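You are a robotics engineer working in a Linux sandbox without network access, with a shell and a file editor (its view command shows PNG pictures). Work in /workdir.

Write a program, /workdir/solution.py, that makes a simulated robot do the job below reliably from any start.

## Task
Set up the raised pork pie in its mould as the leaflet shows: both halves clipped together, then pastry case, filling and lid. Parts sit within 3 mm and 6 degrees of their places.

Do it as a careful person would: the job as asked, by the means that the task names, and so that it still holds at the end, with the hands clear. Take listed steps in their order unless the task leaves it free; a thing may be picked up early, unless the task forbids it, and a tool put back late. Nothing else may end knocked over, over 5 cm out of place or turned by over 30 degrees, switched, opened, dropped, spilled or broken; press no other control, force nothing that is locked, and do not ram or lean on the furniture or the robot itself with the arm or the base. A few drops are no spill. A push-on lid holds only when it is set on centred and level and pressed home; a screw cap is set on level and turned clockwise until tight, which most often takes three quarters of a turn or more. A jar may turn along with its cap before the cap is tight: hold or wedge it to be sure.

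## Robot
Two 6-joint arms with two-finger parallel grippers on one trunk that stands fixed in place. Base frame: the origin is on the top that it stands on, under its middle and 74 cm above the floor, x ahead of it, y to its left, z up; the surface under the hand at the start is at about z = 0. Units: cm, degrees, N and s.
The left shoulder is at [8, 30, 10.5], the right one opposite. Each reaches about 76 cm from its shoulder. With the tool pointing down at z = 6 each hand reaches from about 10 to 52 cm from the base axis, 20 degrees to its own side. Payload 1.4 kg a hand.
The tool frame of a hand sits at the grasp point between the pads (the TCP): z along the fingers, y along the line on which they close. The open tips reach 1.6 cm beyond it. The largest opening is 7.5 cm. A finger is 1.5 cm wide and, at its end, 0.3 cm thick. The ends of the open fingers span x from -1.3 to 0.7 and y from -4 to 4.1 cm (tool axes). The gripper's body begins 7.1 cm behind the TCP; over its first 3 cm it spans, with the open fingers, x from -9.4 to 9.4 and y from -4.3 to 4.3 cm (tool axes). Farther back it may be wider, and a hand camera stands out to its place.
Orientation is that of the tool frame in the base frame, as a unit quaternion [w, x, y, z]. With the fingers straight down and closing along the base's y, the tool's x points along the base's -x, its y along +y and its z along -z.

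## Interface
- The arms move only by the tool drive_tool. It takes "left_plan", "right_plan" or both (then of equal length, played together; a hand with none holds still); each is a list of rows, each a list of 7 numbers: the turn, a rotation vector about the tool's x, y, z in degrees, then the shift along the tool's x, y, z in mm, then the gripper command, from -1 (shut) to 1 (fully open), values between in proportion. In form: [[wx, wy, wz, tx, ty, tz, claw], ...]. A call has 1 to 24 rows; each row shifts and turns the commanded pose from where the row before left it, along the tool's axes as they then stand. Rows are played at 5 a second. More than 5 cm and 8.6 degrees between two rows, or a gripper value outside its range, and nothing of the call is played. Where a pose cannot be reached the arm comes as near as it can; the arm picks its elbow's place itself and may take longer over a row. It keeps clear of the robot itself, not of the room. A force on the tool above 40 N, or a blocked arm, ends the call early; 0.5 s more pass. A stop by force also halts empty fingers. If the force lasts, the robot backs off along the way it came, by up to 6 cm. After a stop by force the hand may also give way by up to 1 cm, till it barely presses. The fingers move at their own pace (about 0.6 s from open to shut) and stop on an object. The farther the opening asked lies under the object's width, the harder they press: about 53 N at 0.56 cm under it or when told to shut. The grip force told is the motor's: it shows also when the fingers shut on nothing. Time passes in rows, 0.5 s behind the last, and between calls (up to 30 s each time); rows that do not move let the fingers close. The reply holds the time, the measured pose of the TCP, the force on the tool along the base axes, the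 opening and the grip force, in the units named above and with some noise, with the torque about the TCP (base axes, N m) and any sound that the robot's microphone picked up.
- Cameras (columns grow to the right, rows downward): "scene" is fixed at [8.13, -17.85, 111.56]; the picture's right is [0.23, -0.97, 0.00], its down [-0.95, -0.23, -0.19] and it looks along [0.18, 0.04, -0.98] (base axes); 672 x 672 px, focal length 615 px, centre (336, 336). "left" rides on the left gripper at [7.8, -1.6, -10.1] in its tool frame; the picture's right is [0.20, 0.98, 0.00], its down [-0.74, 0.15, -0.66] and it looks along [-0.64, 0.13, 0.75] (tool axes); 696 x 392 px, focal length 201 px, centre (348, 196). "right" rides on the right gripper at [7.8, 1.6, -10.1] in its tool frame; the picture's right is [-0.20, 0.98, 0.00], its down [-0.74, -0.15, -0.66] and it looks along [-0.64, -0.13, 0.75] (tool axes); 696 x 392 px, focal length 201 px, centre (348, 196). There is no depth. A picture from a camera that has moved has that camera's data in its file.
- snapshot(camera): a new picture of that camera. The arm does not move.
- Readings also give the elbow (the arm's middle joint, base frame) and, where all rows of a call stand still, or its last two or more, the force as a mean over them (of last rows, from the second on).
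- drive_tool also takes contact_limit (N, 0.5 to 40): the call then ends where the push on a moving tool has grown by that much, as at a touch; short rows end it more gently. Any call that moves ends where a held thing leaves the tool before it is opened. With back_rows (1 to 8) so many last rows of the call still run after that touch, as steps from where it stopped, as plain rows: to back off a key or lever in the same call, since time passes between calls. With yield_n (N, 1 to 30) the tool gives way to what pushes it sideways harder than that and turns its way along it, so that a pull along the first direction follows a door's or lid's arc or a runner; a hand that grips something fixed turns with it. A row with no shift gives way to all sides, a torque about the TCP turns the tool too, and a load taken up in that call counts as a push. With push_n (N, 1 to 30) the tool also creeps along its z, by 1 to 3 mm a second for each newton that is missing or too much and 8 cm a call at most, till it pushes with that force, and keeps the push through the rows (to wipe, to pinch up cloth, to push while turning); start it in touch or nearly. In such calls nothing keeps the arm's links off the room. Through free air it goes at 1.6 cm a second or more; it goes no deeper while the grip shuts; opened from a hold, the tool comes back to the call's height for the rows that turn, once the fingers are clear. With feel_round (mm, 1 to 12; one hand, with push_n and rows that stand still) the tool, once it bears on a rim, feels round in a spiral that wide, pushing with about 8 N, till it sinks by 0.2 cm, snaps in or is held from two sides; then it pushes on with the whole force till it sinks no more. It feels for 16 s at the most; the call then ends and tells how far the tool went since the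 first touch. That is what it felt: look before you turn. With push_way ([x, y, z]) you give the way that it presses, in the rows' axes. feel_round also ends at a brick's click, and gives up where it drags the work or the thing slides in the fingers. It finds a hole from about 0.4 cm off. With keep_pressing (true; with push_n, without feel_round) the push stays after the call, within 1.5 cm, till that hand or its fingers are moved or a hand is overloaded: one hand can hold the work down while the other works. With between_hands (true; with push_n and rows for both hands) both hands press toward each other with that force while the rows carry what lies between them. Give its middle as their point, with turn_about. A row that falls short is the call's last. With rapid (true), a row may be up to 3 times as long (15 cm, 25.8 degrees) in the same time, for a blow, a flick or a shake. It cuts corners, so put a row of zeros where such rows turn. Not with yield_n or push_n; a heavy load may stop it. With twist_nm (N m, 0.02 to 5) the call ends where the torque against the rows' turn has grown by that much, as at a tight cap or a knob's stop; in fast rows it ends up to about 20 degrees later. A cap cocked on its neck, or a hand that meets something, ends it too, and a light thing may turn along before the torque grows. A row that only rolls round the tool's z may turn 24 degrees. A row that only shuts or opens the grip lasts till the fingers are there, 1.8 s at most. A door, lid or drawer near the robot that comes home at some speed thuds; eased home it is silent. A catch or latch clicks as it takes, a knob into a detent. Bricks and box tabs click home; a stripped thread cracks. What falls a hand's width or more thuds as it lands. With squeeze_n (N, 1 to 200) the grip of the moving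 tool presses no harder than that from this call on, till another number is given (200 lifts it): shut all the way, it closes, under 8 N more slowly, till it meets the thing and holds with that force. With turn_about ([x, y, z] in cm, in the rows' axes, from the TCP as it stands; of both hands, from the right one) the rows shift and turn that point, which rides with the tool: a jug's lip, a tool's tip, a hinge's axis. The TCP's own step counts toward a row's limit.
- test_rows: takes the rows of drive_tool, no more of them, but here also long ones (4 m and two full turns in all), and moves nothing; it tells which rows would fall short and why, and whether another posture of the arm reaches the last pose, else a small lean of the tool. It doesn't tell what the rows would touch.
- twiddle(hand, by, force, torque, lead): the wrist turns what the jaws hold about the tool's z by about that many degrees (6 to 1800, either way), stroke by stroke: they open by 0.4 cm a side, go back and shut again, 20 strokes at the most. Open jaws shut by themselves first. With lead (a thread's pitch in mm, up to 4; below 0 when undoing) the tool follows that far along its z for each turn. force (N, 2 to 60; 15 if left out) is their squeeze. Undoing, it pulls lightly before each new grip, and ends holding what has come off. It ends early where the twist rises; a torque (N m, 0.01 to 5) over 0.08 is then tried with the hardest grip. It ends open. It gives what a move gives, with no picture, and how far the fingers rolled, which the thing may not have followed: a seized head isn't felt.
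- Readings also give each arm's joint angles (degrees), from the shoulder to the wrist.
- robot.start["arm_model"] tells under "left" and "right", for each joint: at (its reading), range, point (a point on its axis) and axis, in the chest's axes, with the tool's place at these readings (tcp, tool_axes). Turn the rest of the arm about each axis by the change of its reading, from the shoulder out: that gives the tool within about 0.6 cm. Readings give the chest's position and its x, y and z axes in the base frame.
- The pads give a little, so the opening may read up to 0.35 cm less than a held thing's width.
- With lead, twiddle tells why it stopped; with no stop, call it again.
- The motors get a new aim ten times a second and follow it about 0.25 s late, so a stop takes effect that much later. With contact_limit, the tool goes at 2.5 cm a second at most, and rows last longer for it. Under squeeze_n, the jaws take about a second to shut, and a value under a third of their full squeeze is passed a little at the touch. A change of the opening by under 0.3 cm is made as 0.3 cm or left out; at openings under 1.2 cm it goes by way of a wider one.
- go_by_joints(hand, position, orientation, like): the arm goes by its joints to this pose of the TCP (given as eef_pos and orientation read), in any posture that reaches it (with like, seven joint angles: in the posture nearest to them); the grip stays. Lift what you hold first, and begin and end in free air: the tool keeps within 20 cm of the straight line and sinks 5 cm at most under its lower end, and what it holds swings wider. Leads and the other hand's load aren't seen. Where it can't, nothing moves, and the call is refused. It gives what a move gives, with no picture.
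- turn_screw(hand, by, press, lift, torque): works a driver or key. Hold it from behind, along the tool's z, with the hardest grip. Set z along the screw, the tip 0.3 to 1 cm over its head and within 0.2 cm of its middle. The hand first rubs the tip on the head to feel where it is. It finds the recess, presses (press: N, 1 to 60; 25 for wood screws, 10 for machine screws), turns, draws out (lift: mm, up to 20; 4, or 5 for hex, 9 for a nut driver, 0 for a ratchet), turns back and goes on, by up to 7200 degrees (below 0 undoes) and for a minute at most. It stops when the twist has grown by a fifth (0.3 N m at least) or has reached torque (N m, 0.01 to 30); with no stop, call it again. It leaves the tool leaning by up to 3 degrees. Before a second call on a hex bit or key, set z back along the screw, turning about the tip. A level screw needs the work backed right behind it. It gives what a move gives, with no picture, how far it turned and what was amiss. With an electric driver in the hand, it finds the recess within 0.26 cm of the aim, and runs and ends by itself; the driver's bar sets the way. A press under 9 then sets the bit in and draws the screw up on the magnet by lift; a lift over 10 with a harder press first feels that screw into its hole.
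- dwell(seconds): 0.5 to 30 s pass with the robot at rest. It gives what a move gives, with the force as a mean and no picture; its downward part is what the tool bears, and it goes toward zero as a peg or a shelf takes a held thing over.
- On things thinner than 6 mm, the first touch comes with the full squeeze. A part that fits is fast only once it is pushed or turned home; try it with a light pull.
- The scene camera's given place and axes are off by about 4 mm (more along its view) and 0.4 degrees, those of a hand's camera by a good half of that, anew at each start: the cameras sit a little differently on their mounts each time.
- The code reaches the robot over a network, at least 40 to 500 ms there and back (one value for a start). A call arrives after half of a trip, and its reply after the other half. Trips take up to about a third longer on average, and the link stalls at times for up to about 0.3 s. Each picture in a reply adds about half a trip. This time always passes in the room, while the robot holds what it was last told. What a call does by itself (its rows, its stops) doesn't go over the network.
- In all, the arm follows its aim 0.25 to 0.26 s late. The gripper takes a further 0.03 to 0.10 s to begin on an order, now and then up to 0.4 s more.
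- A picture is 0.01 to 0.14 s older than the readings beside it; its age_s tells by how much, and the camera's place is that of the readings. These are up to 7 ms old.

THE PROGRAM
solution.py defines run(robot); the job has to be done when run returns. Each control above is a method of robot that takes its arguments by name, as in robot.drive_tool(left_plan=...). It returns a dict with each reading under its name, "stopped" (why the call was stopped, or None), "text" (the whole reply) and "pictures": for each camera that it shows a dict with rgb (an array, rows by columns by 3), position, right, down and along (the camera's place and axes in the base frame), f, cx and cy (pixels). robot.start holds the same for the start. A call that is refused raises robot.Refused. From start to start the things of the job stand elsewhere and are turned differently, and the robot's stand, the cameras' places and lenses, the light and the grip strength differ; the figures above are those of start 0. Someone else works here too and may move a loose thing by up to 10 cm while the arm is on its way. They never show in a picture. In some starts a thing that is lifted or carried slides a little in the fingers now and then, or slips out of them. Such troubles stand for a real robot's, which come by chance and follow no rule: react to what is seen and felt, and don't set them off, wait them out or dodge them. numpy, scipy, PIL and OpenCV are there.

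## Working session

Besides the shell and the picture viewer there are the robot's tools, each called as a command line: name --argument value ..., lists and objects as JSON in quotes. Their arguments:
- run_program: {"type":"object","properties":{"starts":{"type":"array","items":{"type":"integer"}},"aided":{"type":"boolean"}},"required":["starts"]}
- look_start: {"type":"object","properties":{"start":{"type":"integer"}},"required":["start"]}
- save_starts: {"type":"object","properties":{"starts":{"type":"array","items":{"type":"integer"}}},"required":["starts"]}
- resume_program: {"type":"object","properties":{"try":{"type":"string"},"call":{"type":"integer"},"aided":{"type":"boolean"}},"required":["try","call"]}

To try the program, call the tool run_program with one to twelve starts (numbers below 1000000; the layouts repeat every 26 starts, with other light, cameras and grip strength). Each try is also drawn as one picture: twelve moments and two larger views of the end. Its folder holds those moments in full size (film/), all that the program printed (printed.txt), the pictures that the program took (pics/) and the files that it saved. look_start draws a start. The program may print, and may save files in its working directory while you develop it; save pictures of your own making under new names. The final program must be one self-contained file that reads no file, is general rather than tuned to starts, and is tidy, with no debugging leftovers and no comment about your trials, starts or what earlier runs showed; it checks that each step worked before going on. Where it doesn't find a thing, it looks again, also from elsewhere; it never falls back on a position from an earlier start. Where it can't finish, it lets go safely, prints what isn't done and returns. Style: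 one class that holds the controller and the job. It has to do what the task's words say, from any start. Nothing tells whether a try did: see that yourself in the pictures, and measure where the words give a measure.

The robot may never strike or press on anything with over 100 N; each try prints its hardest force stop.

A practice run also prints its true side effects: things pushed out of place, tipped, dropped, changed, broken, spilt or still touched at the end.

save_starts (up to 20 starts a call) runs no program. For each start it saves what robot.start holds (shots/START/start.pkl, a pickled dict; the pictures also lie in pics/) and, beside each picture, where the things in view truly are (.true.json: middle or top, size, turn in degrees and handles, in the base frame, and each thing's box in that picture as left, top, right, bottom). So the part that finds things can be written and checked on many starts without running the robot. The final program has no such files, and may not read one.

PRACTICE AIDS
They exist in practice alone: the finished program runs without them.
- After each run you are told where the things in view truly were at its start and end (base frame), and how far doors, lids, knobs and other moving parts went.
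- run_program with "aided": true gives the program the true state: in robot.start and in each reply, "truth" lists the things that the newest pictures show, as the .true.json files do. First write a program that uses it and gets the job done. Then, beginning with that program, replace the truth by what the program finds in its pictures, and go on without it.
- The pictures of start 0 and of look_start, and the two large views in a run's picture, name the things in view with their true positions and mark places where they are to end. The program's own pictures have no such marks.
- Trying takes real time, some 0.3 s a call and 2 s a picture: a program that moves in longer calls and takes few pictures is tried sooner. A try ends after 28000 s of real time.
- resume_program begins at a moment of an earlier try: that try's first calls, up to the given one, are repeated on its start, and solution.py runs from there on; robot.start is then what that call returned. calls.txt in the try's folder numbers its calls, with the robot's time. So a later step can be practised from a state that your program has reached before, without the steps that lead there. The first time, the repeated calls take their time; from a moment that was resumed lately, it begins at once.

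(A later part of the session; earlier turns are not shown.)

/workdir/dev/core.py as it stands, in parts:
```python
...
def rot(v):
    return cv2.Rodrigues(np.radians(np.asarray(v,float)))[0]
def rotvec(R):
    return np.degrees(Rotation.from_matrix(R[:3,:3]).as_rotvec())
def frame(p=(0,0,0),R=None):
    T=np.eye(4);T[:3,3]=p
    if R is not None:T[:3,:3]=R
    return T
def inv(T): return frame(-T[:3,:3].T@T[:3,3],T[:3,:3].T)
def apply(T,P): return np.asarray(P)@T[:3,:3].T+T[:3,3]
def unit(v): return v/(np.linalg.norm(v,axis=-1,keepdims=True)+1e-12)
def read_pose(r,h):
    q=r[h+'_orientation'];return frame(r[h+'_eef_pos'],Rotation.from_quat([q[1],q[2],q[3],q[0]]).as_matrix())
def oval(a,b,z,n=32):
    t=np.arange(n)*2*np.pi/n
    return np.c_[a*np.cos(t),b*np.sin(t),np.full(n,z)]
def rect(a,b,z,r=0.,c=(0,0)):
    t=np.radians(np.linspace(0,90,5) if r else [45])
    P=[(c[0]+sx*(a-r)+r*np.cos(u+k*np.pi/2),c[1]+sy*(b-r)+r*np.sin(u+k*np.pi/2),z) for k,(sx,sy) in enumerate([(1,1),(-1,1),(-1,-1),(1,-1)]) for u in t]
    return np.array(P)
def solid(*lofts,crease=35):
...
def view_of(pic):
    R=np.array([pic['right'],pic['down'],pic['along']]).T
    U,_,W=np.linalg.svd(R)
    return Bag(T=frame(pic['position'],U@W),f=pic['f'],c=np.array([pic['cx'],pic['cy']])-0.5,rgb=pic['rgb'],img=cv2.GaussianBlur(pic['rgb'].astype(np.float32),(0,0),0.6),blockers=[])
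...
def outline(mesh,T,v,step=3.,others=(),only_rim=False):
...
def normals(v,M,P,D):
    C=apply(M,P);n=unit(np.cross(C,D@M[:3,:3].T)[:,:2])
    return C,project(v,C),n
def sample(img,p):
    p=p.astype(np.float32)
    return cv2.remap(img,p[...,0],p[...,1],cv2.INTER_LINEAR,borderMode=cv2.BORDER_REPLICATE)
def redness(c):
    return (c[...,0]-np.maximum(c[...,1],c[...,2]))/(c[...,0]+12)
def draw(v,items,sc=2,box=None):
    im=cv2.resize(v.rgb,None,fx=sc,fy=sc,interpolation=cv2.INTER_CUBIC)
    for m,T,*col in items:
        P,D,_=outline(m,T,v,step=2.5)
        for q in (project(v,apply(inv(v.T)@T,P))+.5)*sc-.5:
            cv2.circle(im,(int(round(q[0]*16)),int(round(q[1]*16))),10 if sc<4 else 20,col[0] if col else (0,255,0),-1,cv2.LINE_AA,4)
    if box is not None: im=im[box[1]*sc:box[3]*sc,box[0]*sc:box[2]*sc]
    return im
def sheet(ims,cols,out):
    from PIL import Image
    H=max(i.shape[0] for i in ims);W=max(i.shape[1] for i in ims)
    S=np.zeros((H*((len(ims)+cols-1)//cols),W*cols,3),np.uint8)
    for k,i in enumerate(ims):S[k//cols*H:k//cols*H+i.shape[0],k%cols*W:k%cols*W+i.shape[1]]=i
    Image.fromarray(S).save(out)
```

View /tmp/a.png

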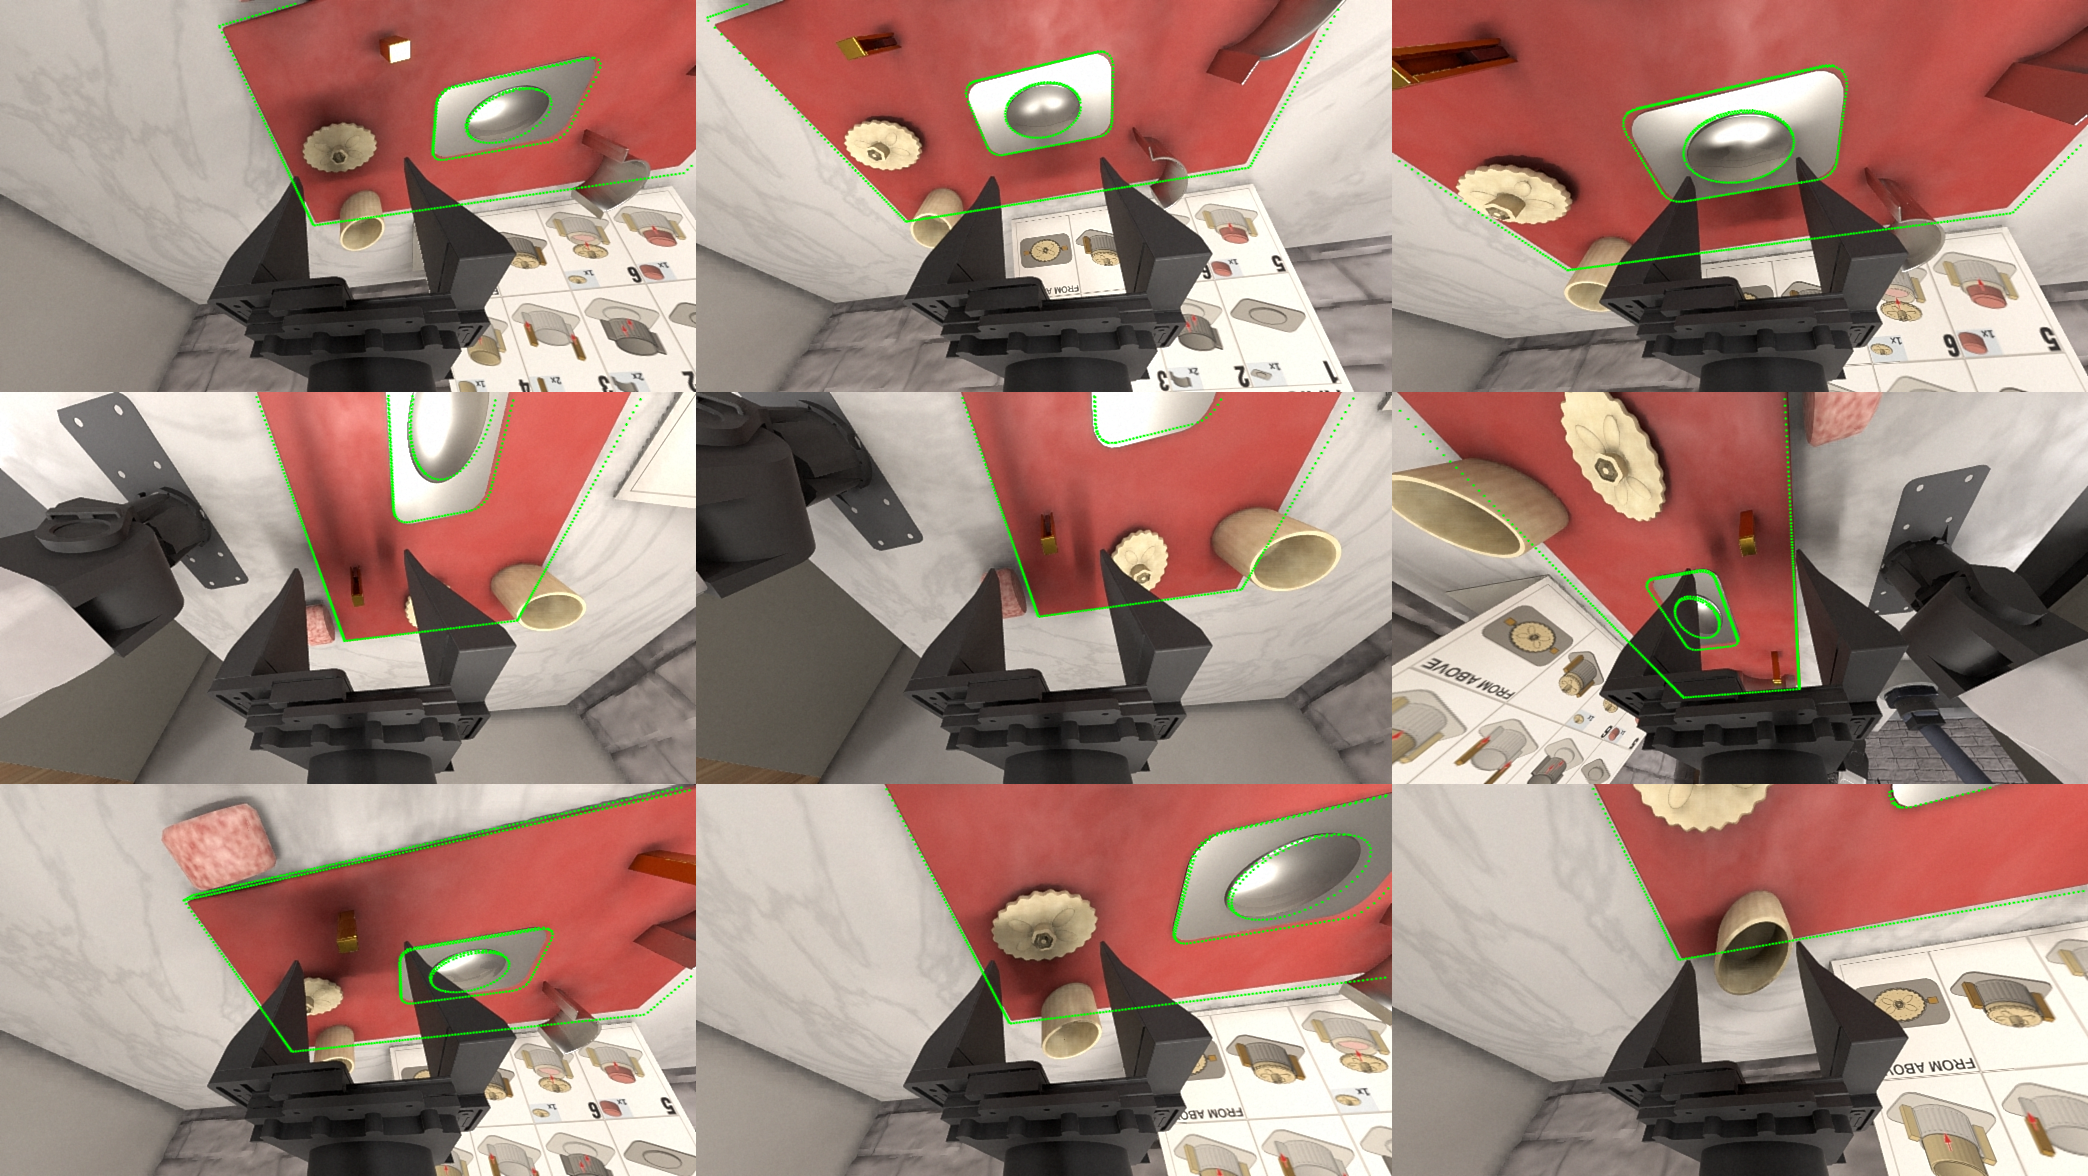

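```bash
cd /workdir/dev; cat >> core.py <<'E'
def edge_offsets(v,p,n,reach,cue=None):
    s=np.arange(-2*reach-3,2*reach+3.01,.5)
    q=p[:,None]+s[None,:,None]*n[:,None];t=n[:,None,::-1]*[1,-1]
    c=(sample(v.img,q)+sample(v.img,q+t)+sample(v.img,q-t))/3
    g=np.linalg.norm(c[:,2:]-c[:,:-2],axis=2)
    m=g[:,3:-3];peak=(m>=g[:,2:-4])&(m>g[:,4:-2])
    w=m/(m+8)*peak*(m>2.5)
    if cue:w=w*cue(c[:,:-8],c[:,8:])
    s=s[4:-4]
    k=(w*np.exp(-.5*(s/reach)**2)).argmax(1);i=np.arange(len(p))
    a,b,d=g[i,k+2],g[i,k+3],g[i,k+4]
    return s[k]+np.clip(.25*(a-d)/np.minimum(a-2*b+d,-1e-3),-.25,.25),w[i,k]
def step_pose(G,x): return G@frame(x[:3],rot(x[3:]))@inv(G)
def fit(items,T0,views,G,sigma,reaches=(6,4,3,2,1.5,1,1),noise=1.0,start=None,others=(),info=None):
    """items: (mesh, offset, cue, only_rim)"""
    T=T0 if start is None else start
    Gi=inv(G);W=np.diag(1/np.array(sigma,float)**2)
    for it,reach in enumerate(reaches):
        if it%3==0:
            sets=[(v,X,cue,*outline(m,T@X,v,others=[(m2,T@X2) for m2,X2,*_ in items if m2 is not m]+list(others),only_rim=o)[:2]) for v in views for m,X,cue,o in items]
            sets=[s for s in sets if len(s[3])]
        if not sets: return T,0,W
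        J,r,w=[],[],[]
        for v,X,cue,P,D in sets:
            C,p,n=normals(v,inv(v.T)@T@X,P,D)
            d,wi=edge_offsets(v,p,n,reach,cue)
            a=np.c_[n,-(n*C[:,:2]).sum(1)/C[:,2]]*(v.f/C[:,2:])@(Gi@v.T)[:3,:3].T
            J.append(np.c_[a,np.radians(np.cross(apply(Gi@T@X,P),a))]);r.append(d);w.append(wi)
        J,r,w=np.vstack(J),np.concatenate(r),np.concatenate(w)
        off=Gi@T@inv(T0)@G;x0=np.r_[off[:3,3],rotvec(off)];x=np.zeros(6)
        for scale in (1,.6,.4):
            e=r-J@x;u=w/(1+(e/(scale*reach))**2)**2/(noise*max(reach,1))**2
            H=(J.T*u)@J+W
            x=np.linalg.solve(H,(J.T*u)@r-W@x0)
        T=step_pose(G,x)@T
    e=r-J@x
    if info is not None: info.update(e=e,w=w,sets=sets)
    return T,float(np.mean(w*np.exp(-.5*(e/.7)**2))),H
def red_in(a,b): return np.clip((redness(a)-.2)*8,0,1)*np.clip((.25-redness(b))*8,0,1)
def red_out(a,b): return red_in(b,a)
E
cat > t2.py <<'E'
import pickle,sys,time
from core import *
np.set_printoptions(precision=2,suppress=True,linewidth=200)
log=pickle.load(open('../runs/005_start0/log.pkl','rb'))
board=solid([rect(28,14,0),rect(28,14,1.5)])
plate=solid([rect(8,4.5,1.5,1.5),rect(8,4.5,1.8,1.5)]);boss=solid([oval(4.4,3,1.8),oval(4.4,3,2.2)])
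B=frame([34,-27,0],rot([0,0,-90]));I=np.eye(4)
ims=[]
for r in log:
    if 'clock' in r: last=r
    for c,p in r['pictures'].items():
        if c=='right':
            v=view_of(p);R=read_pose(last,c);t=time.time();info={}
            T,s,H=fit([(board,I,red_in,True),(plate,I,red_out,True)],B,[v],R@frame([0,0,-13]),[1,1,1,4,4,4],reaches=(12,12,8,6,4,3,2,1.5,1,1),info=info)
            X=B@inv(T);v.T=X@v.T;Tt=X@R
            print(Tt[:3,3]-R[:3,3],rotvec(X),round(s,2),round(time.time()-t,2),np.sqrt(np.diag(np.linalg.inv(H))),np.median(np.abs(info['e'][info['w']>.3])).round(2),np.mean(np.clip(info['e'][info['w']>.3],-1,1)).round(2))
            ims.append(draw(v,[(board,B),(plate,B),(boss,B)],3))
sheet([ims[2],ims[6][:700]],1,'/tmp/a.png')
E
python3 t2.py
```

```text
[-0.51 -0.46  0.18] [ 0.85 -1.67 -0.28] 0.63 0.02 [0.08 0.08 0.04 0.13 0.15 0.07] 0.1 -0.09
[-0.43 -0.11  0.53] [ 0.48 -0.72 -0.4 ] 0.69 0.03 [0.07 0.06 0.02 0.07 0.13 0.04] 0.13 -0.08
[-0.47 -0.14  0.45] [ 0.42 -0.79 -0.6 ] 0.56 0.02 [0.04 0.03 0.02 0.05 0.14 0.09] 0.14 -0.11
[-0.19  0.38  0.48] [ 0.65 -0.94 -0.17] 0.69 0.02 [0.07 0.06 0.04 0.13 0.12 0.08] 0.08 -0.06
[-0.07  0.33  0.53] [ 0.84 -0.84 -0.27] 0.66 0.02 [0.06 0.11 0.07 0.21 0.14 0.1 ] 0.08 -0.12
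[-0.06 -0.42  0.14] [ 0.89 -1.97 -0.21] 0.49 0.02 [0.08 0.13 0.09 0.27 0.12 0.06] 0.14 -0.07
[-0.48 -0.14  0.28] [ 0.5  -1.32 -0.15] 0.53 0.02 [0.06 0.06 0.04 0.08 0.14 0.06] 0.18 -0.17
[-0.27 -0.27  0.19] [ 0.9  -1.57  0.05] 0.63 0.02 [0.05 0.05 0.03 0.11 0.12 0.11] 0.09 -0.1
[-0.3  -0.63  0.09] [ 1.42 -1.66 -0.03] 0.76 0.01 [0.12 0.12 0.05 0.24 0.28 0.15] 0.05 -0.02
[-0.22 -0.1   0.36] [-0.06 -0.44 -0.54] 0.73 0.02 [0.08 0.06 0.02 0.11 0.18 0.09] 0.12 -0.06
[-0.4   0.01  0.25] [-0.27 -0.11 -0.41] 0.47 0.02 [0.1  0.06 0.1  0.1  0.24 0.05] 0.16 0.07
[-0.37  0.05  0.19] [-0.37  0.01 -0.45] 0.49 0.02 [0.09 0.08 0.11 0.15 0.22 0.04] 0.11 0.01
[-0.41  0.01  0.28] [-0.23 -0.16 -0.46] 0.57 0.02 [0.07 0.04 0.07 0.08 0.18 0.04] 0.14 0.06
```

View /tmp/a.png

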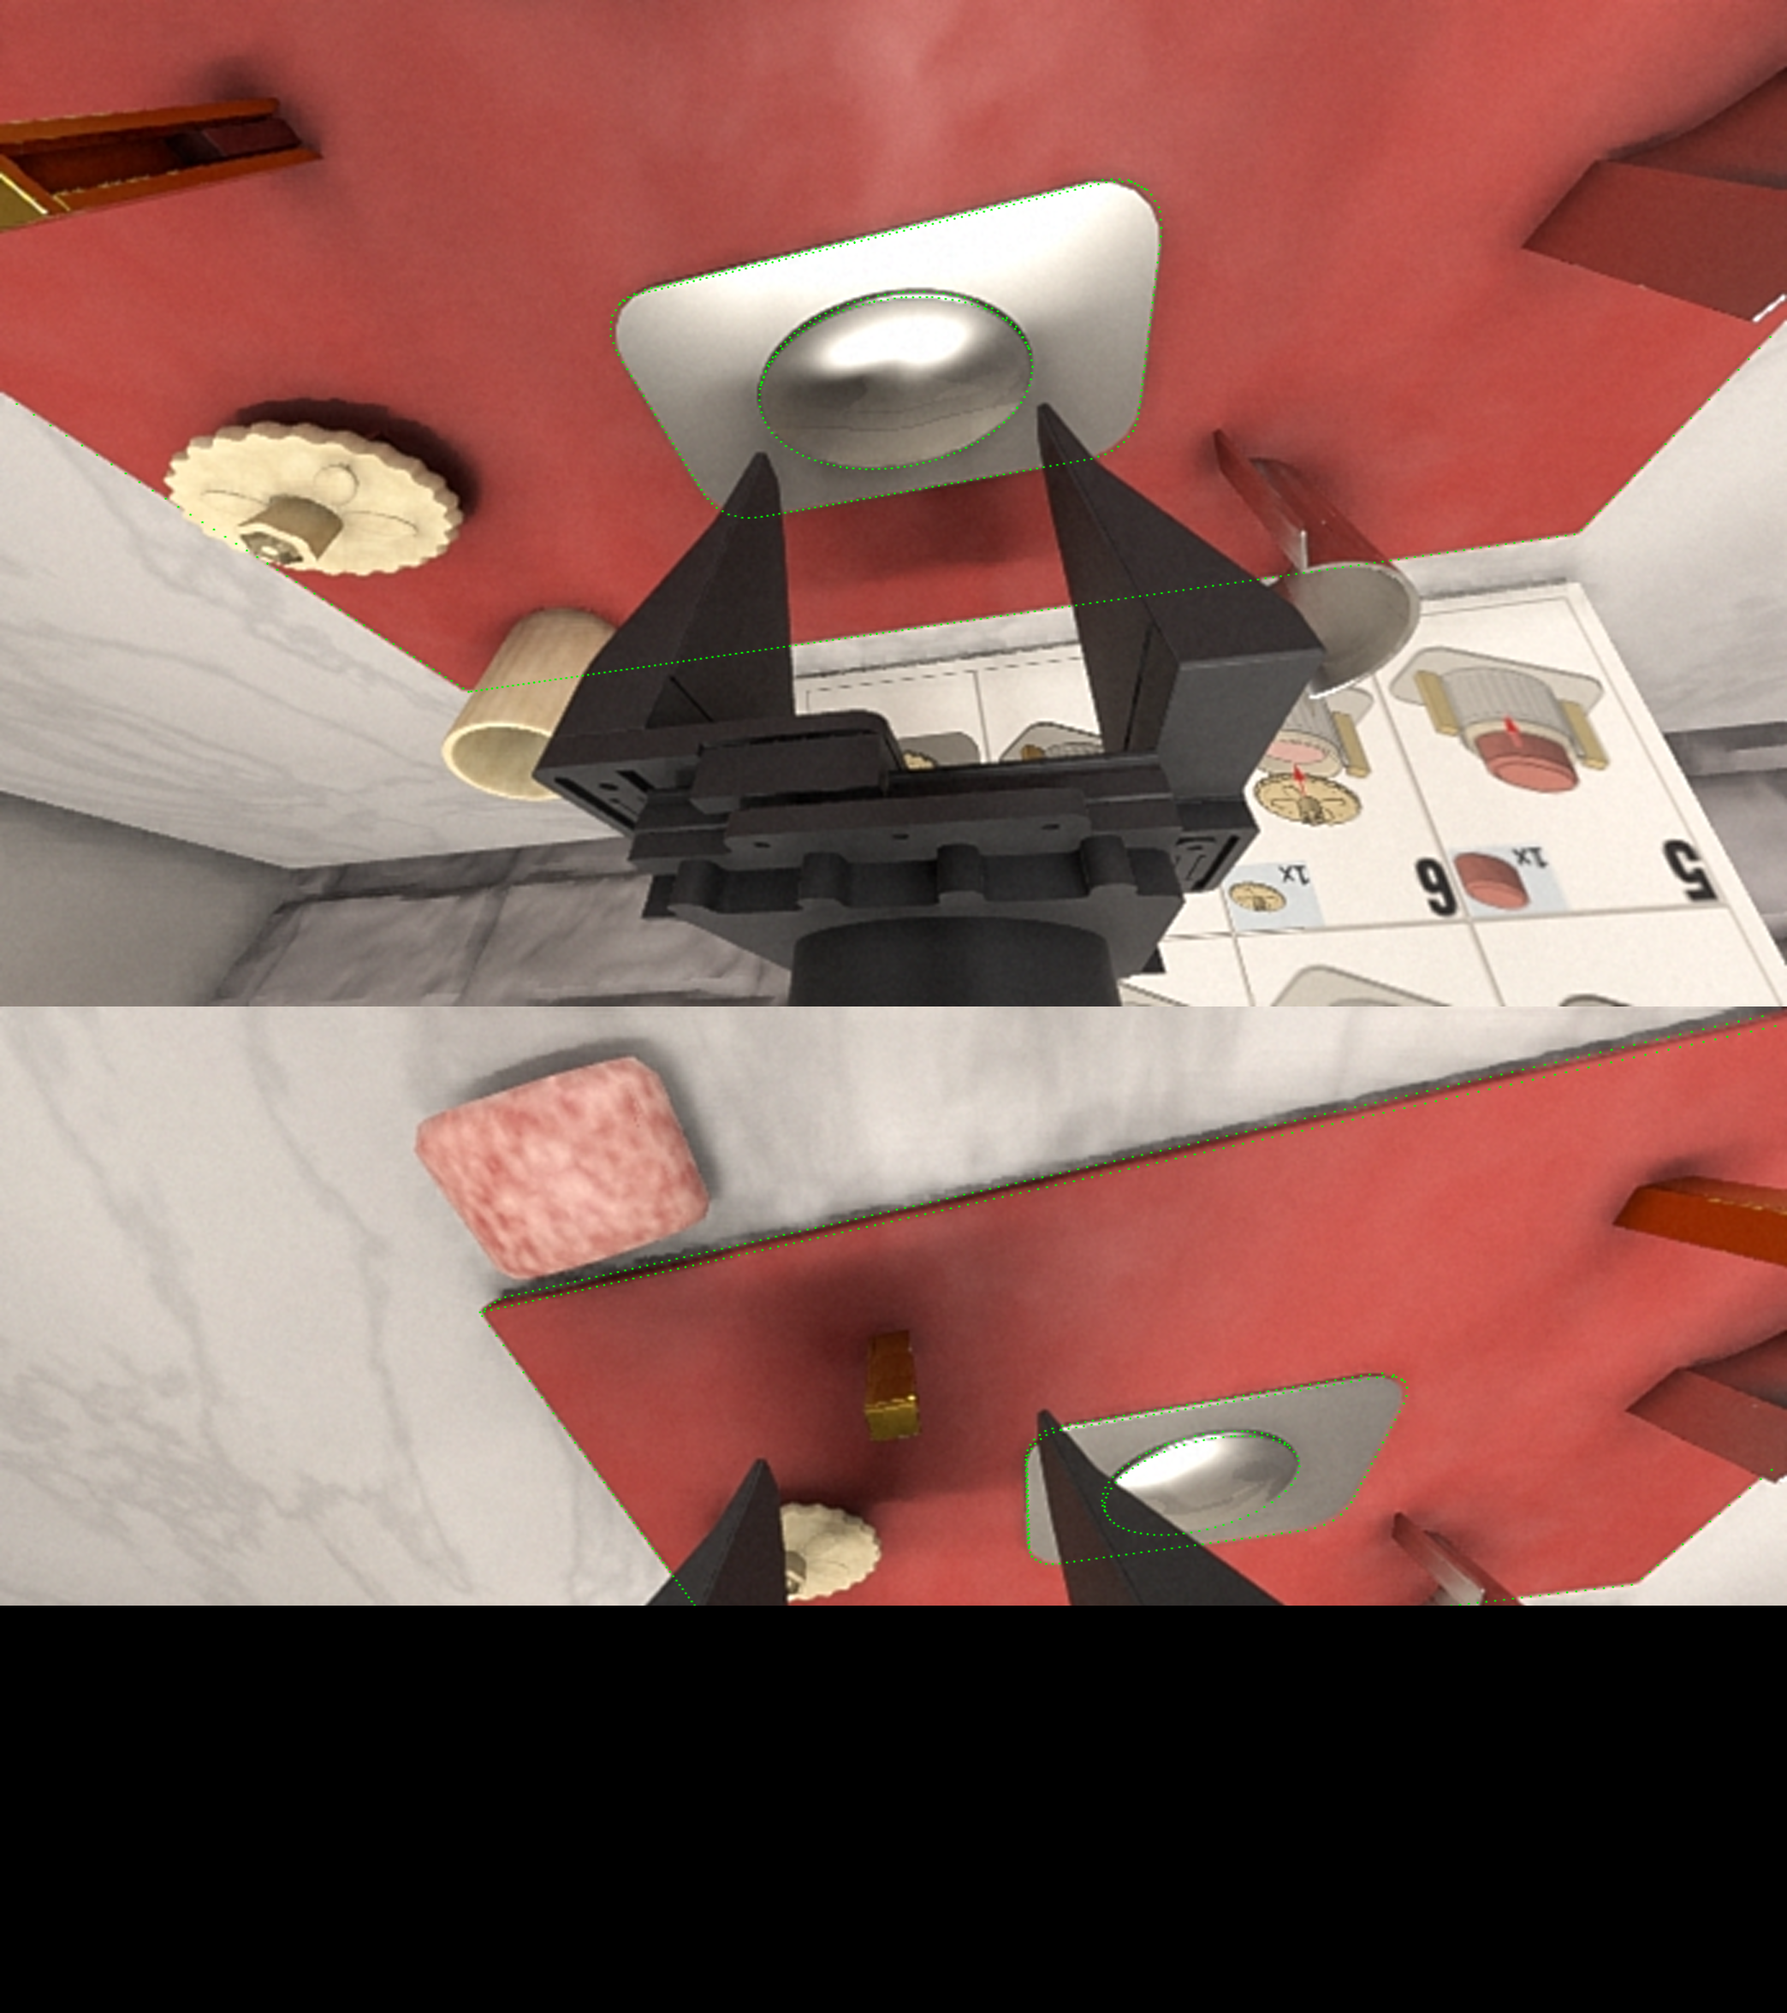

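```bash
cd /workdir/dev; cat >> core.py <<'E'
LOW=np.array([-140,-88,2,-88,-88,-118.]);HIGH=np.array([140,118,175,88,88,118.])
def arm_of(start,h):
    m=start['arm_model'][h];P=np.array(m['point'])+start['chest position'];A=np.array(m['axis'])
    tool=frame(np.array(m['tcp'])+start['chest position'],np.array(m['tool_axes']).T)
    wrist=P[6]+A[6]*((P[5]-P[6])@A[6])
    fore=P[4]-P[3]
    bend=np.degrees(np.arccos(unit(fore)@unit(P[3]-P[1])))-m['at'][3]
    return Bag(name=h,foot=np.r_[P[0,:2],P[1,2]],out=np.linalg.norm((P[1]-P[0])[:2]),upper=np.linalg.norm(P[3]-P[1]),fore=np.linalg.norm(fore),bend=bend,link=np.linalg.norm(wrist-P[4]),wrist=apply(inv(tool),wrist))
def ik(a,T):
    W=apply(T,a.wrist)-a.foot;az=np.degrees(np.arctan2(W[1],W[0]))
    R=rot([0,0,-az])@T[:3,:3]
    pitch=np.degrees(np.arctan2(R[0,2],R[2,2]));pitch=(pitch+30)%360-30
    side=-np.degrees(np.arcsin(np.clip(R[1,2],-1,1)))
    L=rot([-side,0,0])@rot([0,-pitch,0])@R
    roll=np.degrees(np.arctan2(L[1,0],L[0,0]))
    r=np.hypot(W[0],W[1])-a.out-a.link*np.sin(np.radians(pitch));z=W[2]-a.link*np.cos(np.radians(pitch))
    c=(r*r+z*z-a.upper**2-a.fore**2)/(2*a.upper*a.fore)
    e=np.arccos(np.clip(c,-1,1))
    sh=np.degrees(np.arctan2(r,z)-np.arctan2(a.fore*np.sin(e),a.upper+a.fore*np.cos(e)))
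    el=np.degrees(e)-a.bend-(100*(c-1)+30 if c>1 else 0)
    return np.array([az,sh,el,pitch-sh-el,side,roll])
def links(a,q):
    S=frame(a.foot,rot([0,0,q[0]]))@frame([a.out,0,0],rot([0,q[1],0]))
    E=S@frame([0,0,a.upper],rot([0,q[2]+a.bend,0]))
    F=E@frame([0,0,a.fore],rot([0,q[3]-a.bend,0]))
    W=F@frame([0,0,a.link],rot([q[4],0,0])@rot([0,0,q[5]]))
    return S,E,F,W,W@frame(-a.wrist)
def fk(a,q): return links(a,q)[-1]
def down(p,yaw=0,pitch=0,roll=0):
    return frame(p,rot([0,0,yaw])@np.diag([-1.,1,-1])@rot([0,pitch,0])@rot([roll,0,0]))
E
cat > t3.py <<'E'
import pickle
from core import *
np.set_printoptions(precision=2,suppress=True,linewidth=200)
log=pickle.load(open('../runs/005_start0/log.pkl','rb'))
st=pickle.load(open('../shots/0/start.pkl','rb'))
a=arm_of(st,'right');print(a,arm_of(st,'left'))
board=solid([rect(28,14,0),rect(28,14,1.5)])
plate=solid([rect(8,4.5,1.5,1.5),rect(8,4.5,1.8,1.5)])
B=frame([34,-27,0],rot([0,0,-90]));I=np.eye(4)
for r in log:
    if 'clock' in r: last=r
    for c,p in r['pictures'].items():
        if c=='right':
            v=view_of(p);R=read_pose(last,c);q=ik(a,R);M=inv(R)@v.T
            T,s,H=fit([(board,I,red_in,True),(plate,I,red_out,True)],B,[v],R@frame([0,0,-13]),[1,1,1,4,4,4],reaches=(12,12,8,6,4,3,2,1.5,1,1))
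            print(q,last['right_joint angles'],np.abs(fk(a,q)-R).max().round(4),ik(a,B@inv(T)@R)-q,M[:3,3],rotvec(M))
E
python3 t3.py
cat > ../solution.py <<'E'
import sys,pickle,time
sys.path.insert(0,'/workdir/dev')
from core import *
np.set_printoptions(precision=2,suppress=True,linewidth=200)
def run(robot):
    st=robot.start;log=[]
    arms={h:arm_of(st,h) for h in('left','right')}
    cmd={h:read_pose(st,h) for h in arms}
    def go(h,T,claw=1,tail=0,snap=True,tag='',**kw):
        T0=cmd[h];rv=rotvec(inv(T0)@T);d=T[:3,3]-T0[:3,3]
        n=int(max(1,np.ceil(np.linalg.norm(d)/3),np.ceil(np.linalg.norm(rv)/7)))
        rows=[list(rv/n)+list((T0[:3,:3]@rot(rv*i/n)).T@d/n*10)+[claw] for i in range(n)]+[[0]*6+[claw]]*tail
        for i in range(0,len(rows),24): r=robot.drive_tool(**{h+'_plan':rows[i:i+24]},**kw)
        cmd[h]=T
        pic=robot.snapshot(camera=h)['pictures'][h] if snap else None
        log.append(dict(h=h,cmd=T,r=r,pic=pic,tag=tag))
        return r
    def joints(h,T):
        q=Rotation.from_matrix(T[:3,:3]).as_quat()
        r=robot.go_by_joints(hand=h,position=list(T[:3,3]),orientation=[q[3],q[0],q[1],q[2]])
        cmd[h]=T;print(r['text'][:60],T[:3,3],r[h+'_eef_pos']);return r
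    b=[t for t in st['truth'] if t['name']=='mould base'][0]['centre']
    h='right'
    print(robot.test_rows(right_plan=[[0,0,0,-300,0,0,1]])['text'])
    print(robot.test_rows(right_plan=[[0,0,0,3,0,0,1]])['text'])
    T=down([b[0],b[1],12],90 if b[1]>-20 else 0)
    joints(h,T)
    go(h,T,tag='start')
    q=ik(arms[h],T)
    for j in range(6):
        for d in [1]*6+[-1]*9+[1]*3:
            q[j]+=d*(0.3 if j<3 else .6)
            go(h,fk(arms[h],q),tag=f'j{j}')
    for z in [10,8,6,8,10,12]:
        T[2,3]=z;go(h,T.copy(),tag='z')
    T[2,3]=6;go(h,T.copy(),claw=-1,tail=2,tag='z')
    T[2,3]=2;r=go(h,T.copy(),claw=-1,contact_limit=5,tag='touch');print(r['text'])
    r=go(h,T.copy(),claw=-1,tag='touch');print(r['text'])
    T[2,3]=7;r=go(h,T.copy(),claw=-1,tag='touch');print(r['text'])
    pickle.dump((st,log),open('log.pkl','wb'))
E
```

```text
namespace(name='right', foot=array([  6.01, -30.  ,  10.51]), out=np.float64(2.0041207548448767), upper=np.float64(26.395304506673156), fore=np.float64(25.232488977506755), bend=np.float64(-13.754338762183778), link=np.float64(7.3954395694891355), wrist=array([ -4.4 ,  -0.  , -16.63])) namespace(name='left', foot=array([ 6.01, 30.  , 10.51]), out=np.float64(2.000099997500125), upper=np.float64(26.405510788469897), fore=np.float64(25.226228414093136), bend=np.float64(-13.753144022841632), link=np.float64(7.40670429438172), wrist=array([ -4.4 ,  -0.  , -16.63]))
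[-27.93  11.69  85.    83.98  -0.03 -28.16] [-27.9, 11.7, 0.0, 84.9, 84.0, 90.0, -28.1] 0.0 [-2.01 -1.39  0.96 -0.6  -1.55 -1.73] [  7.85   1.62 -10.06] [-29.55 -36.3   96.83]
[ 5.1  11.7  83.69 84.21 -0.54  4.76] [5.1, 11.8, 0.0, 83.6, 84.2, 89.4, 4.8] 0.0 [-0.39 -1.54  0.51  0.27 -0.41  0.02] [  7.85   1.6  -10.04] [-29.57 -36.22  96.89]
[  5.07  12.81 104.04  62.52  -0.64   4.85] [5.1, 12.8, 0.0, 104.0, 62.5, 89.4, 4.9] 0.0 [-0.43 -2.01  1.28 -0.09 -0.34  0.17] [  7.87   1.65 -10.04] [-29.59 -36.32  96.77]
[-21.62 -15.37 118.96  76.14   0.24  67.89] [-21.6, -15.3, 0.0, 118.9, 76.1, 90.2, 67.9] 0.0 [ 0.01 -1.32 -0.03  0.71 -0.95  0.19] [  7.81   1.58 -10.04] [-29.5  -36.15  96.79]
[-37.54  -8.72 114.11  75.03   0.52  52.63] [-37.6, -8.7, 0.0, 114.1, 75.0, 90.5, 52.6] 0.0 [-0.35 -0.76 -0.43  1.04 -1.17 -0.09] [  7.79   1.54 -10.05] [-29.63 -36.12  96.88]
[ -16.61  -17.26  122.52   74.03    0.13 -106.21] [-16.6, -17.2, 0.0, 122.5, 74.0, 90.1, -106.2] 0.0 [-2.49 -1.34  0.48 -0.72 -1.51 -2.24] [  7.84   1.66 -10.05] [-29.48 -36.35  96.76]
[-23.56  -5.4  113.53  72.12  -0.01 -24.37] [-23.5, -5.3, 0.0, 113.5, 72.1, 90.1, -24.3] 0.0 [-1.49 -1.8   0.74  0.08 -1.   -1.34] [  7.86   1.62 -10.06] [-29.51 -36.27  96.79]
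[-27.88  19.05  89.95  70.49   0.24 -28.  ] [-27.9, 19.0, 0.0, 89.9, 70.5, 90.1, -28.0] 0.0 [-1.3  -1.2   0.92 -0.66 -1.56 -1.33] [  7.89   1.62 -10.04] [-29.7  -36.32  96.8 ]
[-21.62  43.7   48.2   87.19   0.13 -21.85] [-21.7, 43.8, 0.0, 47.9, 87.3, 90.1, -21.8] 0.0 [-1.62 -1.51  2.16 -1.61 -1.99 -1.55] [  7.86   1.6  -10.06] [-29.55 -36.19  96.89]
[24.77 40.56 53.44 85.21 -0.26  6.58] [24.8, 40.7, 0.0, 53.2, 85.4, 89.8, 6.6] 0.0 [ 0.04 -1.12  0.99 -0.25  0.25  0.58] [  7.85   1.62 -10.09] [-29.5  -36.31  96.8 ]
[41.69 11.75 96.71 71.87 -0.03 60.45] [41.7, 11.9, 0.0, 96.6, 72.0, 90.0, 60.6] 0.0 [ 0.6  -0.65  0.18  0.57  0.27  1.02] [  7.85   1.63 -10.06] [-29.52 -36.3   96.86]
[41.68 11.73 96.72 71.87 -0.03 60.44] [41.7, 11.9, 0.0, 96.6, 72.0, 90.0, 60.5] 0.0 [ 0.61 -0.39  0.01  0.64  0.26  1.06] [  7.86   1.63 -10.05] [-29.51 -36.3   96.83]
[41.69 11.72 96.74 71.86 -0.03 60.45] [41.7, 11.9, 0.0, 96.6, 72.0, 90.0, 60.5] 0.0 [ 0.61 -0.74  0.23  0.55  0.27  1.07] [  7.85   1.63 -10.05] [-29.5  -36.29  96.82]
```

run_program --starts '[1,4,6]' --aided true

```text
start 1: the program ran to its end; ended at 144 s after 241 calls; force stops 0; side effects: none; picture: runs/006_start1/film.png
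truly, at the start (base frame, cm): mould half middle [26.0, 23.8, 3.9], turned 76.0 degrees; mould half middle [40.5, 0.3, 4.1], turned 128.0 degrees; mould clip middle [19.5, 11.0, 4.3], turned -90.0 degrees; mould clip middle [19.5, -15.0, 4.3], turned -90.0 degrees; pastry case middle [41.2, -16.7, 4.3], turned 64.0 degrees; pork filling middle [37.9, -26.0, 3.6], turned 6.0 degrees; pastry lid middle [28.5, -22.0, 3.7], turned -90.0 degrees; mould base middle [29.0, -2.0, 1.9], turned -90.0 degrees; red prep board middle [29.0, -2.0, 1.8], turned -90.0 degrees; pork pie leaflet middle [57.8, -1.2, 13.3], turned -88.0 degrees
truly, at the end (base frame, cm): mould half middle [26.0, 23.8, 3.9], turned 76.0 degrees; mould half middle [40.5, 0.3, 4.1], turned 128.0 degrees; mould clip middle [19.5, 11.0, 4.3], turned -90.0 degrees; mould clip middle [19.5, -15.0, 4.3], turned -90.0 degrees; pastry case middle [41.2, -16.7, 4.3], turned 64.0 degrees; pork filling middle [37.9, -26.0, 3.6], turned 6.0 degrees; pastry lid middle [28.5, -22.0, 3.7], turned -90.0 degrees; mould base middle [29.0, -2.0, 1.9], turned -90.0 degrees; red prep board middle [29.0, -2.0, 1.8], turned -90.0 degrees; pork pie leaflet middle [57.8, -1.2, 13.3], turned -88.0 degrees
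.55, 11.36]
left_orientation: [-0.018, -0.001, 1.0, -0.004]
left_force: [0.8, 0.0, -0.6]
left_wrist_torque: [0.0, 0.02, 0.0]
left_gripper_width: 7.5
left_grasp_force: 0.0
left_joint angles: [0.5, 25.2, 0.0, 76.7, 80.2, 89.5, 0.6]
left_elbow: [19.3, 29.9, 34.4]
right_eef_pos: [29.07, -1.97, 3.8]
right_orientation: [0.004, -0.707, 0.707, 0.001]
right_force: [0.2, 0.0, 0.1]
right_wrist_torque: [-0.01, -0.03, 0.02]
right_gripper_width: 0.0
right_grasp_force: 38.7
right_joint angles: [54.6, 29.6, 0.0, 87.1, 62.9, 89.9, -35.5]
right_elbow: [14.7, -17.81, 33.5]
right joints allow a turn about the tool's z of: [160.0, -80.0]
chest position: [0.01, -0.01, 10.5]
chest axes: [[1.0, 0.0, 0.0], [0.0, 1.0, 0.0], [0.0, 0.0, 1.0]]
stopped in row 2 (right hand): the force on the tool changed by as much as was asked; the commanded pose now lies on the row's line, as far along as the tool got
clock: 141.8
left_eef_pos: [39.18, 29.57, 11.36]
left_orientation: [-0.018, -0.001, 1.0, -0.003]
left_force: [0.4, 0.6, -0.1]
left_mean force: [0.15, 0.12, 0.03]
left_wrist_torque: [-0.01, 0.01, 0.02]
left_gripper_width: 7.5
left_grasp_force: 0.0
left_joint angles: [0.4, 25.2, 0.0, 76.7, 80.2, 89.5, 0.6]
left_elbow: [19.3, 29.9, 34.4]
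right_eef_pos: [29.0, -1.98, 3.79]
right_orientation: [-0.003, 0.708, -0.706, -0.001]
right_force: [-0.4, -0.5, -0.8]
right_mean force: [-0.59, -0.41, 0.07]
right_wrist_torque: [0.04, 0.0, 0.02]
right_gripper_width: 0.0
right_grasp_force: 39.0
right_joint angles: [54.6, 29.6, 0.0, 87.1, 63.0, 89.9, -35.5]
right_elbow: [14.69, -17.71, 33.52]
right joints allow a turn about the tool's z of: [160.0, -80.0]
chest position: [0.01, -0.01, 10.5]
chest axes: [[1.0, 0.0, 0.0], [0.0, 1.0, 0.0], [0.0, 0.0, 1.0]]
clock: 143.2
left_eef_pos: [39.18, 29.56, 11.36]
left_orientation: [-0.018, -0.001, 1.0, -0.003]
left_force: [-0.4, 0.2, 0.0]
left_wrist_torque: [0.0, -0.02, 0.0]
left_gripper_width: 7.5
left_grasp_force: 0.0
left_joint angles: [0.4, 25.2, 0.0, 76.7, 80.2, 89.5, 0.6]
left_elbow: [19.3, 29.9, 34.4]
right_eef_pos: [28.97, -2.15, 7.77]
right_orientation: [-0.011, -0.707, 0.707, -0.001]
right_force: [-1.1, -0.8, -0.5]
right_wrist_torque: [0.0, -0.02, 0.02]
right_gripper_width: 0.0
right_grasp_force: 38.8
right_joint angles: [54.5, 29.3, 0.0, 78.6, 73.4, 89.9, -35.5]
right_elbow: [14.69, -17.82, 33.49]
right joints allow a turn about the tool's z of: [160.0, -80.0]
chest position: [0.01, -0.01, 10.5]
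chest axes: [[1.0, 0.0, 0.0], [0.0, 1.0, 0.0], [0.0, 0.0, 1.0]]

start 4: the program ran to its end; ended at 145 s after 241 calls; force stops 0; side effects: none; picture: runs/006_start4/film.png
truly, at the start (base frame, cm): mould half middle [23.5, -9.3, 4.1], turned 1.0 degrees; mould half middle [44.3, -23.1, 4.1], turned -96.0 degrees; mould clip middle [24.5, -19.0, 4.3], turned -90.0 degrees; mould clip middle [24.5, -45.0, 4.3], turned -90.0 degrees; pastry case middle [45.4, -40.5, 4.3], turned -109.0 degrees; pork filling middle [23.6, -33.6, 3.6], turned -139.0 degrees; pastry lid middle [33.5, -52.0, 3.7], turned -90.0 degrees; mould base middle [34.0, -32.0, 1.9], turned -90.0 degrees; red prep board middle [34.0, -32.0, 1.8], turned -90.0 degrees
truly, at the end (base frame, cm): mould half middle [23.5, -9.3, 4.1], turned 1.0 degrees; mould half middle [44.3, -23.1, 4.1], turned -96.0 degrees; mould clip middle [24.5, -19.0, 4.3], turned -90.0 degrees; mould clip middle [24.5, -45.0, 4.3], turned -90.0 degrees; pastry case middle [45.4, -40.5, 4.3], turned -109.0 degrees; pork filling middle [23.6, -33.6, 3.6], turned -139.0 degrees; pastry lid middle [33.5, -52.0, 3.7], turned -90.0 degrees; mould base middle [34.0, -32.0, 1.9], turned -90.0 degrees; red prep board middle [34.0, -32.0, 1.8], turned -90.0 degrees; pork pie leaflet middle [64.4, -32.0, 13.3], turned -91.0 degrees
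29.5, 11.27]
left_orientation: [-0.008, -0.001, 1.0, -0.004]
left_force: [0.4, -0.3, 0.4]
left_wrist_torque: [-0.04, 0.01, 0.03]
left_gripper_width: 7.5
left_grasp_force: 0.1
left_joint angles: [0.5, 25.2, 0.0, 76.7, 79.0, 89.5, 0.6]
left_elbow: [19.31, 29.88, 34.4]
right_eef_pos: [33.78, -31.92, 3.77]
right_orientation: [0.0, -0.002, 1.0, 0.0]
right_force: [0.2, -0.5, 0.6]
right_wrist_torque: [0.01, -0.01, 0.03]
right_gripper_width: 0.0
right_grasp_force: 40.1
right_joint angles: [-3.4, 14.0, 0.0, 108.9, 57.0, 90.0, -3.6]
right_elbow: [14.38, -30.5, 36.08]
right joints allow a turn about the tool's z of: [130.0, -120.0]
chest position: [-0.01, 0.0, 10.5]
chest axes: [[1.0, 0.0, 0.0], [0.0, 1.0, 0.0], [0.0, 0.0, 1.0]]
stopped in row 2 (right hand): the force on the tool changed by as much as was asked; the commanded pose now lies on the row's line, as far along as the tool got
clock: 143.2
left_eef_pos: [39.71, 29.5, 11.27]
left_orientation: [-0.008, -0.001, 1.0, -0.004]
left_force: [0.8, -0.6, 0.2]
left_mean force: [-0.01, -0.07, -0.08]
left_wrist_torque: [-0.02, 0.01, -0.01]
left_gripper_width: 7.5
left_grasp_force: 0.1
left_joint angles: [0.5, 25.2, 0.0, 76.7, 79.0, 89.5, 0.6]
left_elbow: [19.31, 29.88, 34.4]
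right_eef_pos: [33.79, -31.92, 3.78]
right_orientation: [0.001, -0.002, 1.0, 0.0]
right_force: [0.0, -0.4, 0.3]
right_mean force: [-0.45, -0.04, 0.54]
right_wrist_torque: [-0.02, 0.06, 0.03]
right_gripper_width: 0.0
right_grasp_force: 41.3
right_joint angles: [-3.4, 14.0, 0.0, 108.9, 57.0, 90.0, -3.6]
right_elbow: [14.38, -30.5, 36.08]
right joints allow a turn about the tool's z of: [130.0, -120.0]
chest position: [-0.01, 0.0, 10.5]
chest axes: [[1.0, 0.0, 0.0], [0.0, 1.0, 0.0], [0.0, 0.0, 1.0]]
clock: 144.6
left_eef_pos: [39.71, 29.49, 11.27]
left_orientation: [-0.008, -0.001, 1.0, -0.004]
left_force: [-0.3, -0.4, 0.0]
left_wrist_torque: [0.0, 0.01, 0.01]
left_gripper_width: 7.5
left_grasp_force: 0.1
left_joint angles: [0.6, 25.2, 0.0, 76.6, 79.0, 89.5, 0.6]
left_elbow: [19.31, 29.88, 34.4]
right_eef_pos: [34.06, -31.99, 8.36]
right_orientation: [-0.006, -0.001, 1.0, 0.001]
right_force: [1.5, 0.1, 0.1]
right_wrist_torque: [-0.01, 0.01, 0.01]
right_gripper_width: 0.0
right_grasp_force: 40.6
right_joint angles: [-3.5, 12.9, 0.0, 99.8, 68.0, 90.0, -3.6]
right_elbow: [13.91, -30.5, 36.21]
right joints allow a turn about the tool's z of: [130.0, -120.0]
chest position: [-0.01, 0.0, 10.5]
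chest axes: [[1.0, 0.0, 0.0], [0.0, 1.0, 0.0], [0.0, 0.0, 1.0]]

start 6: the program crashed; ended at 1 s after 3 calls; force stops 0; side effects: none; picture: runs/006_start6/film.png
truly, at the start (base frame, cm): mould half middle [39.3, 27.6, 4.1], turned 98.0 degrees; mould half middle [47.5, 21.9, 4.1], turned 99.0 degrees; mould clip middle [24.5, 16.0, 4.3], turned -90.0 degrees; mould clip middle [24.5, -10.0, 4.3], turned -90.0 degrees; pastry case middle [45.7, -3.2, 4.3], turned -102.0 degrees; pork filling middle [24.2, -18.5, 3.6], turned -90.0 degrees; pastry lid middle [33.5, -17.0, 3.7], turned -90.0 degrees; mould base middle [34.0, 3.0, 1.9], turned -90.0 degrees; red prep board middle [34.0, 3.0, 1.8], turned -90.0 degrees; pork pie leaflet middle [64.3, -5.4, 13.3], turned -87.0 degrees
truly, at the end (base frame, cm): mould half middle [39.3, 27.6, 4.1], turned 98.0 degrees; mould half middle [47.5, 21.9, 4.1], turned 99.0 degrees; mould clip middle [24.5, 16.0, 4.3], turned -90.0 degrees; mould clip middle [24.5, -10.0, 4.3], turned -90.0 degrees; pastry case middle [45.7, -3.2, 4.3], turned -102.0 degrees; pork filling middle [24.2, -18.5, 3.6], turned -90.0 degrees; pastry lid middle [33.5, -17.0, 3.7], turned -90.0 degrees; mould base middle [34.0, 3.0, 1.9], turned -90.0 degrees; red prep board middle [34.0, 3.0, 1.8], turned -90.0 degrees; pork pie leaflet middle [64.3, -5.4, 13.3], turned -87.0 degrees
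right hand would fall short: row 1 (row 1: joint 4 at its end (1 is at the shoulder); short by 25.7 cm and 0.0 degrees; no clear posture reaches the last pose from here)
every row is in reach
Traceback (most recent call last):
  File "solution.py", line 27, in run
    joints(h,T)
    ~~~~~~^^^^^
  File "solution.py", line 20, in joints
    r=robot.go_by_joints(hand=h,position=list(T[:3,3]),orientation=[q[3],q[0],q[1],q[2]])
Refused: it found no way there; nothing moved
```

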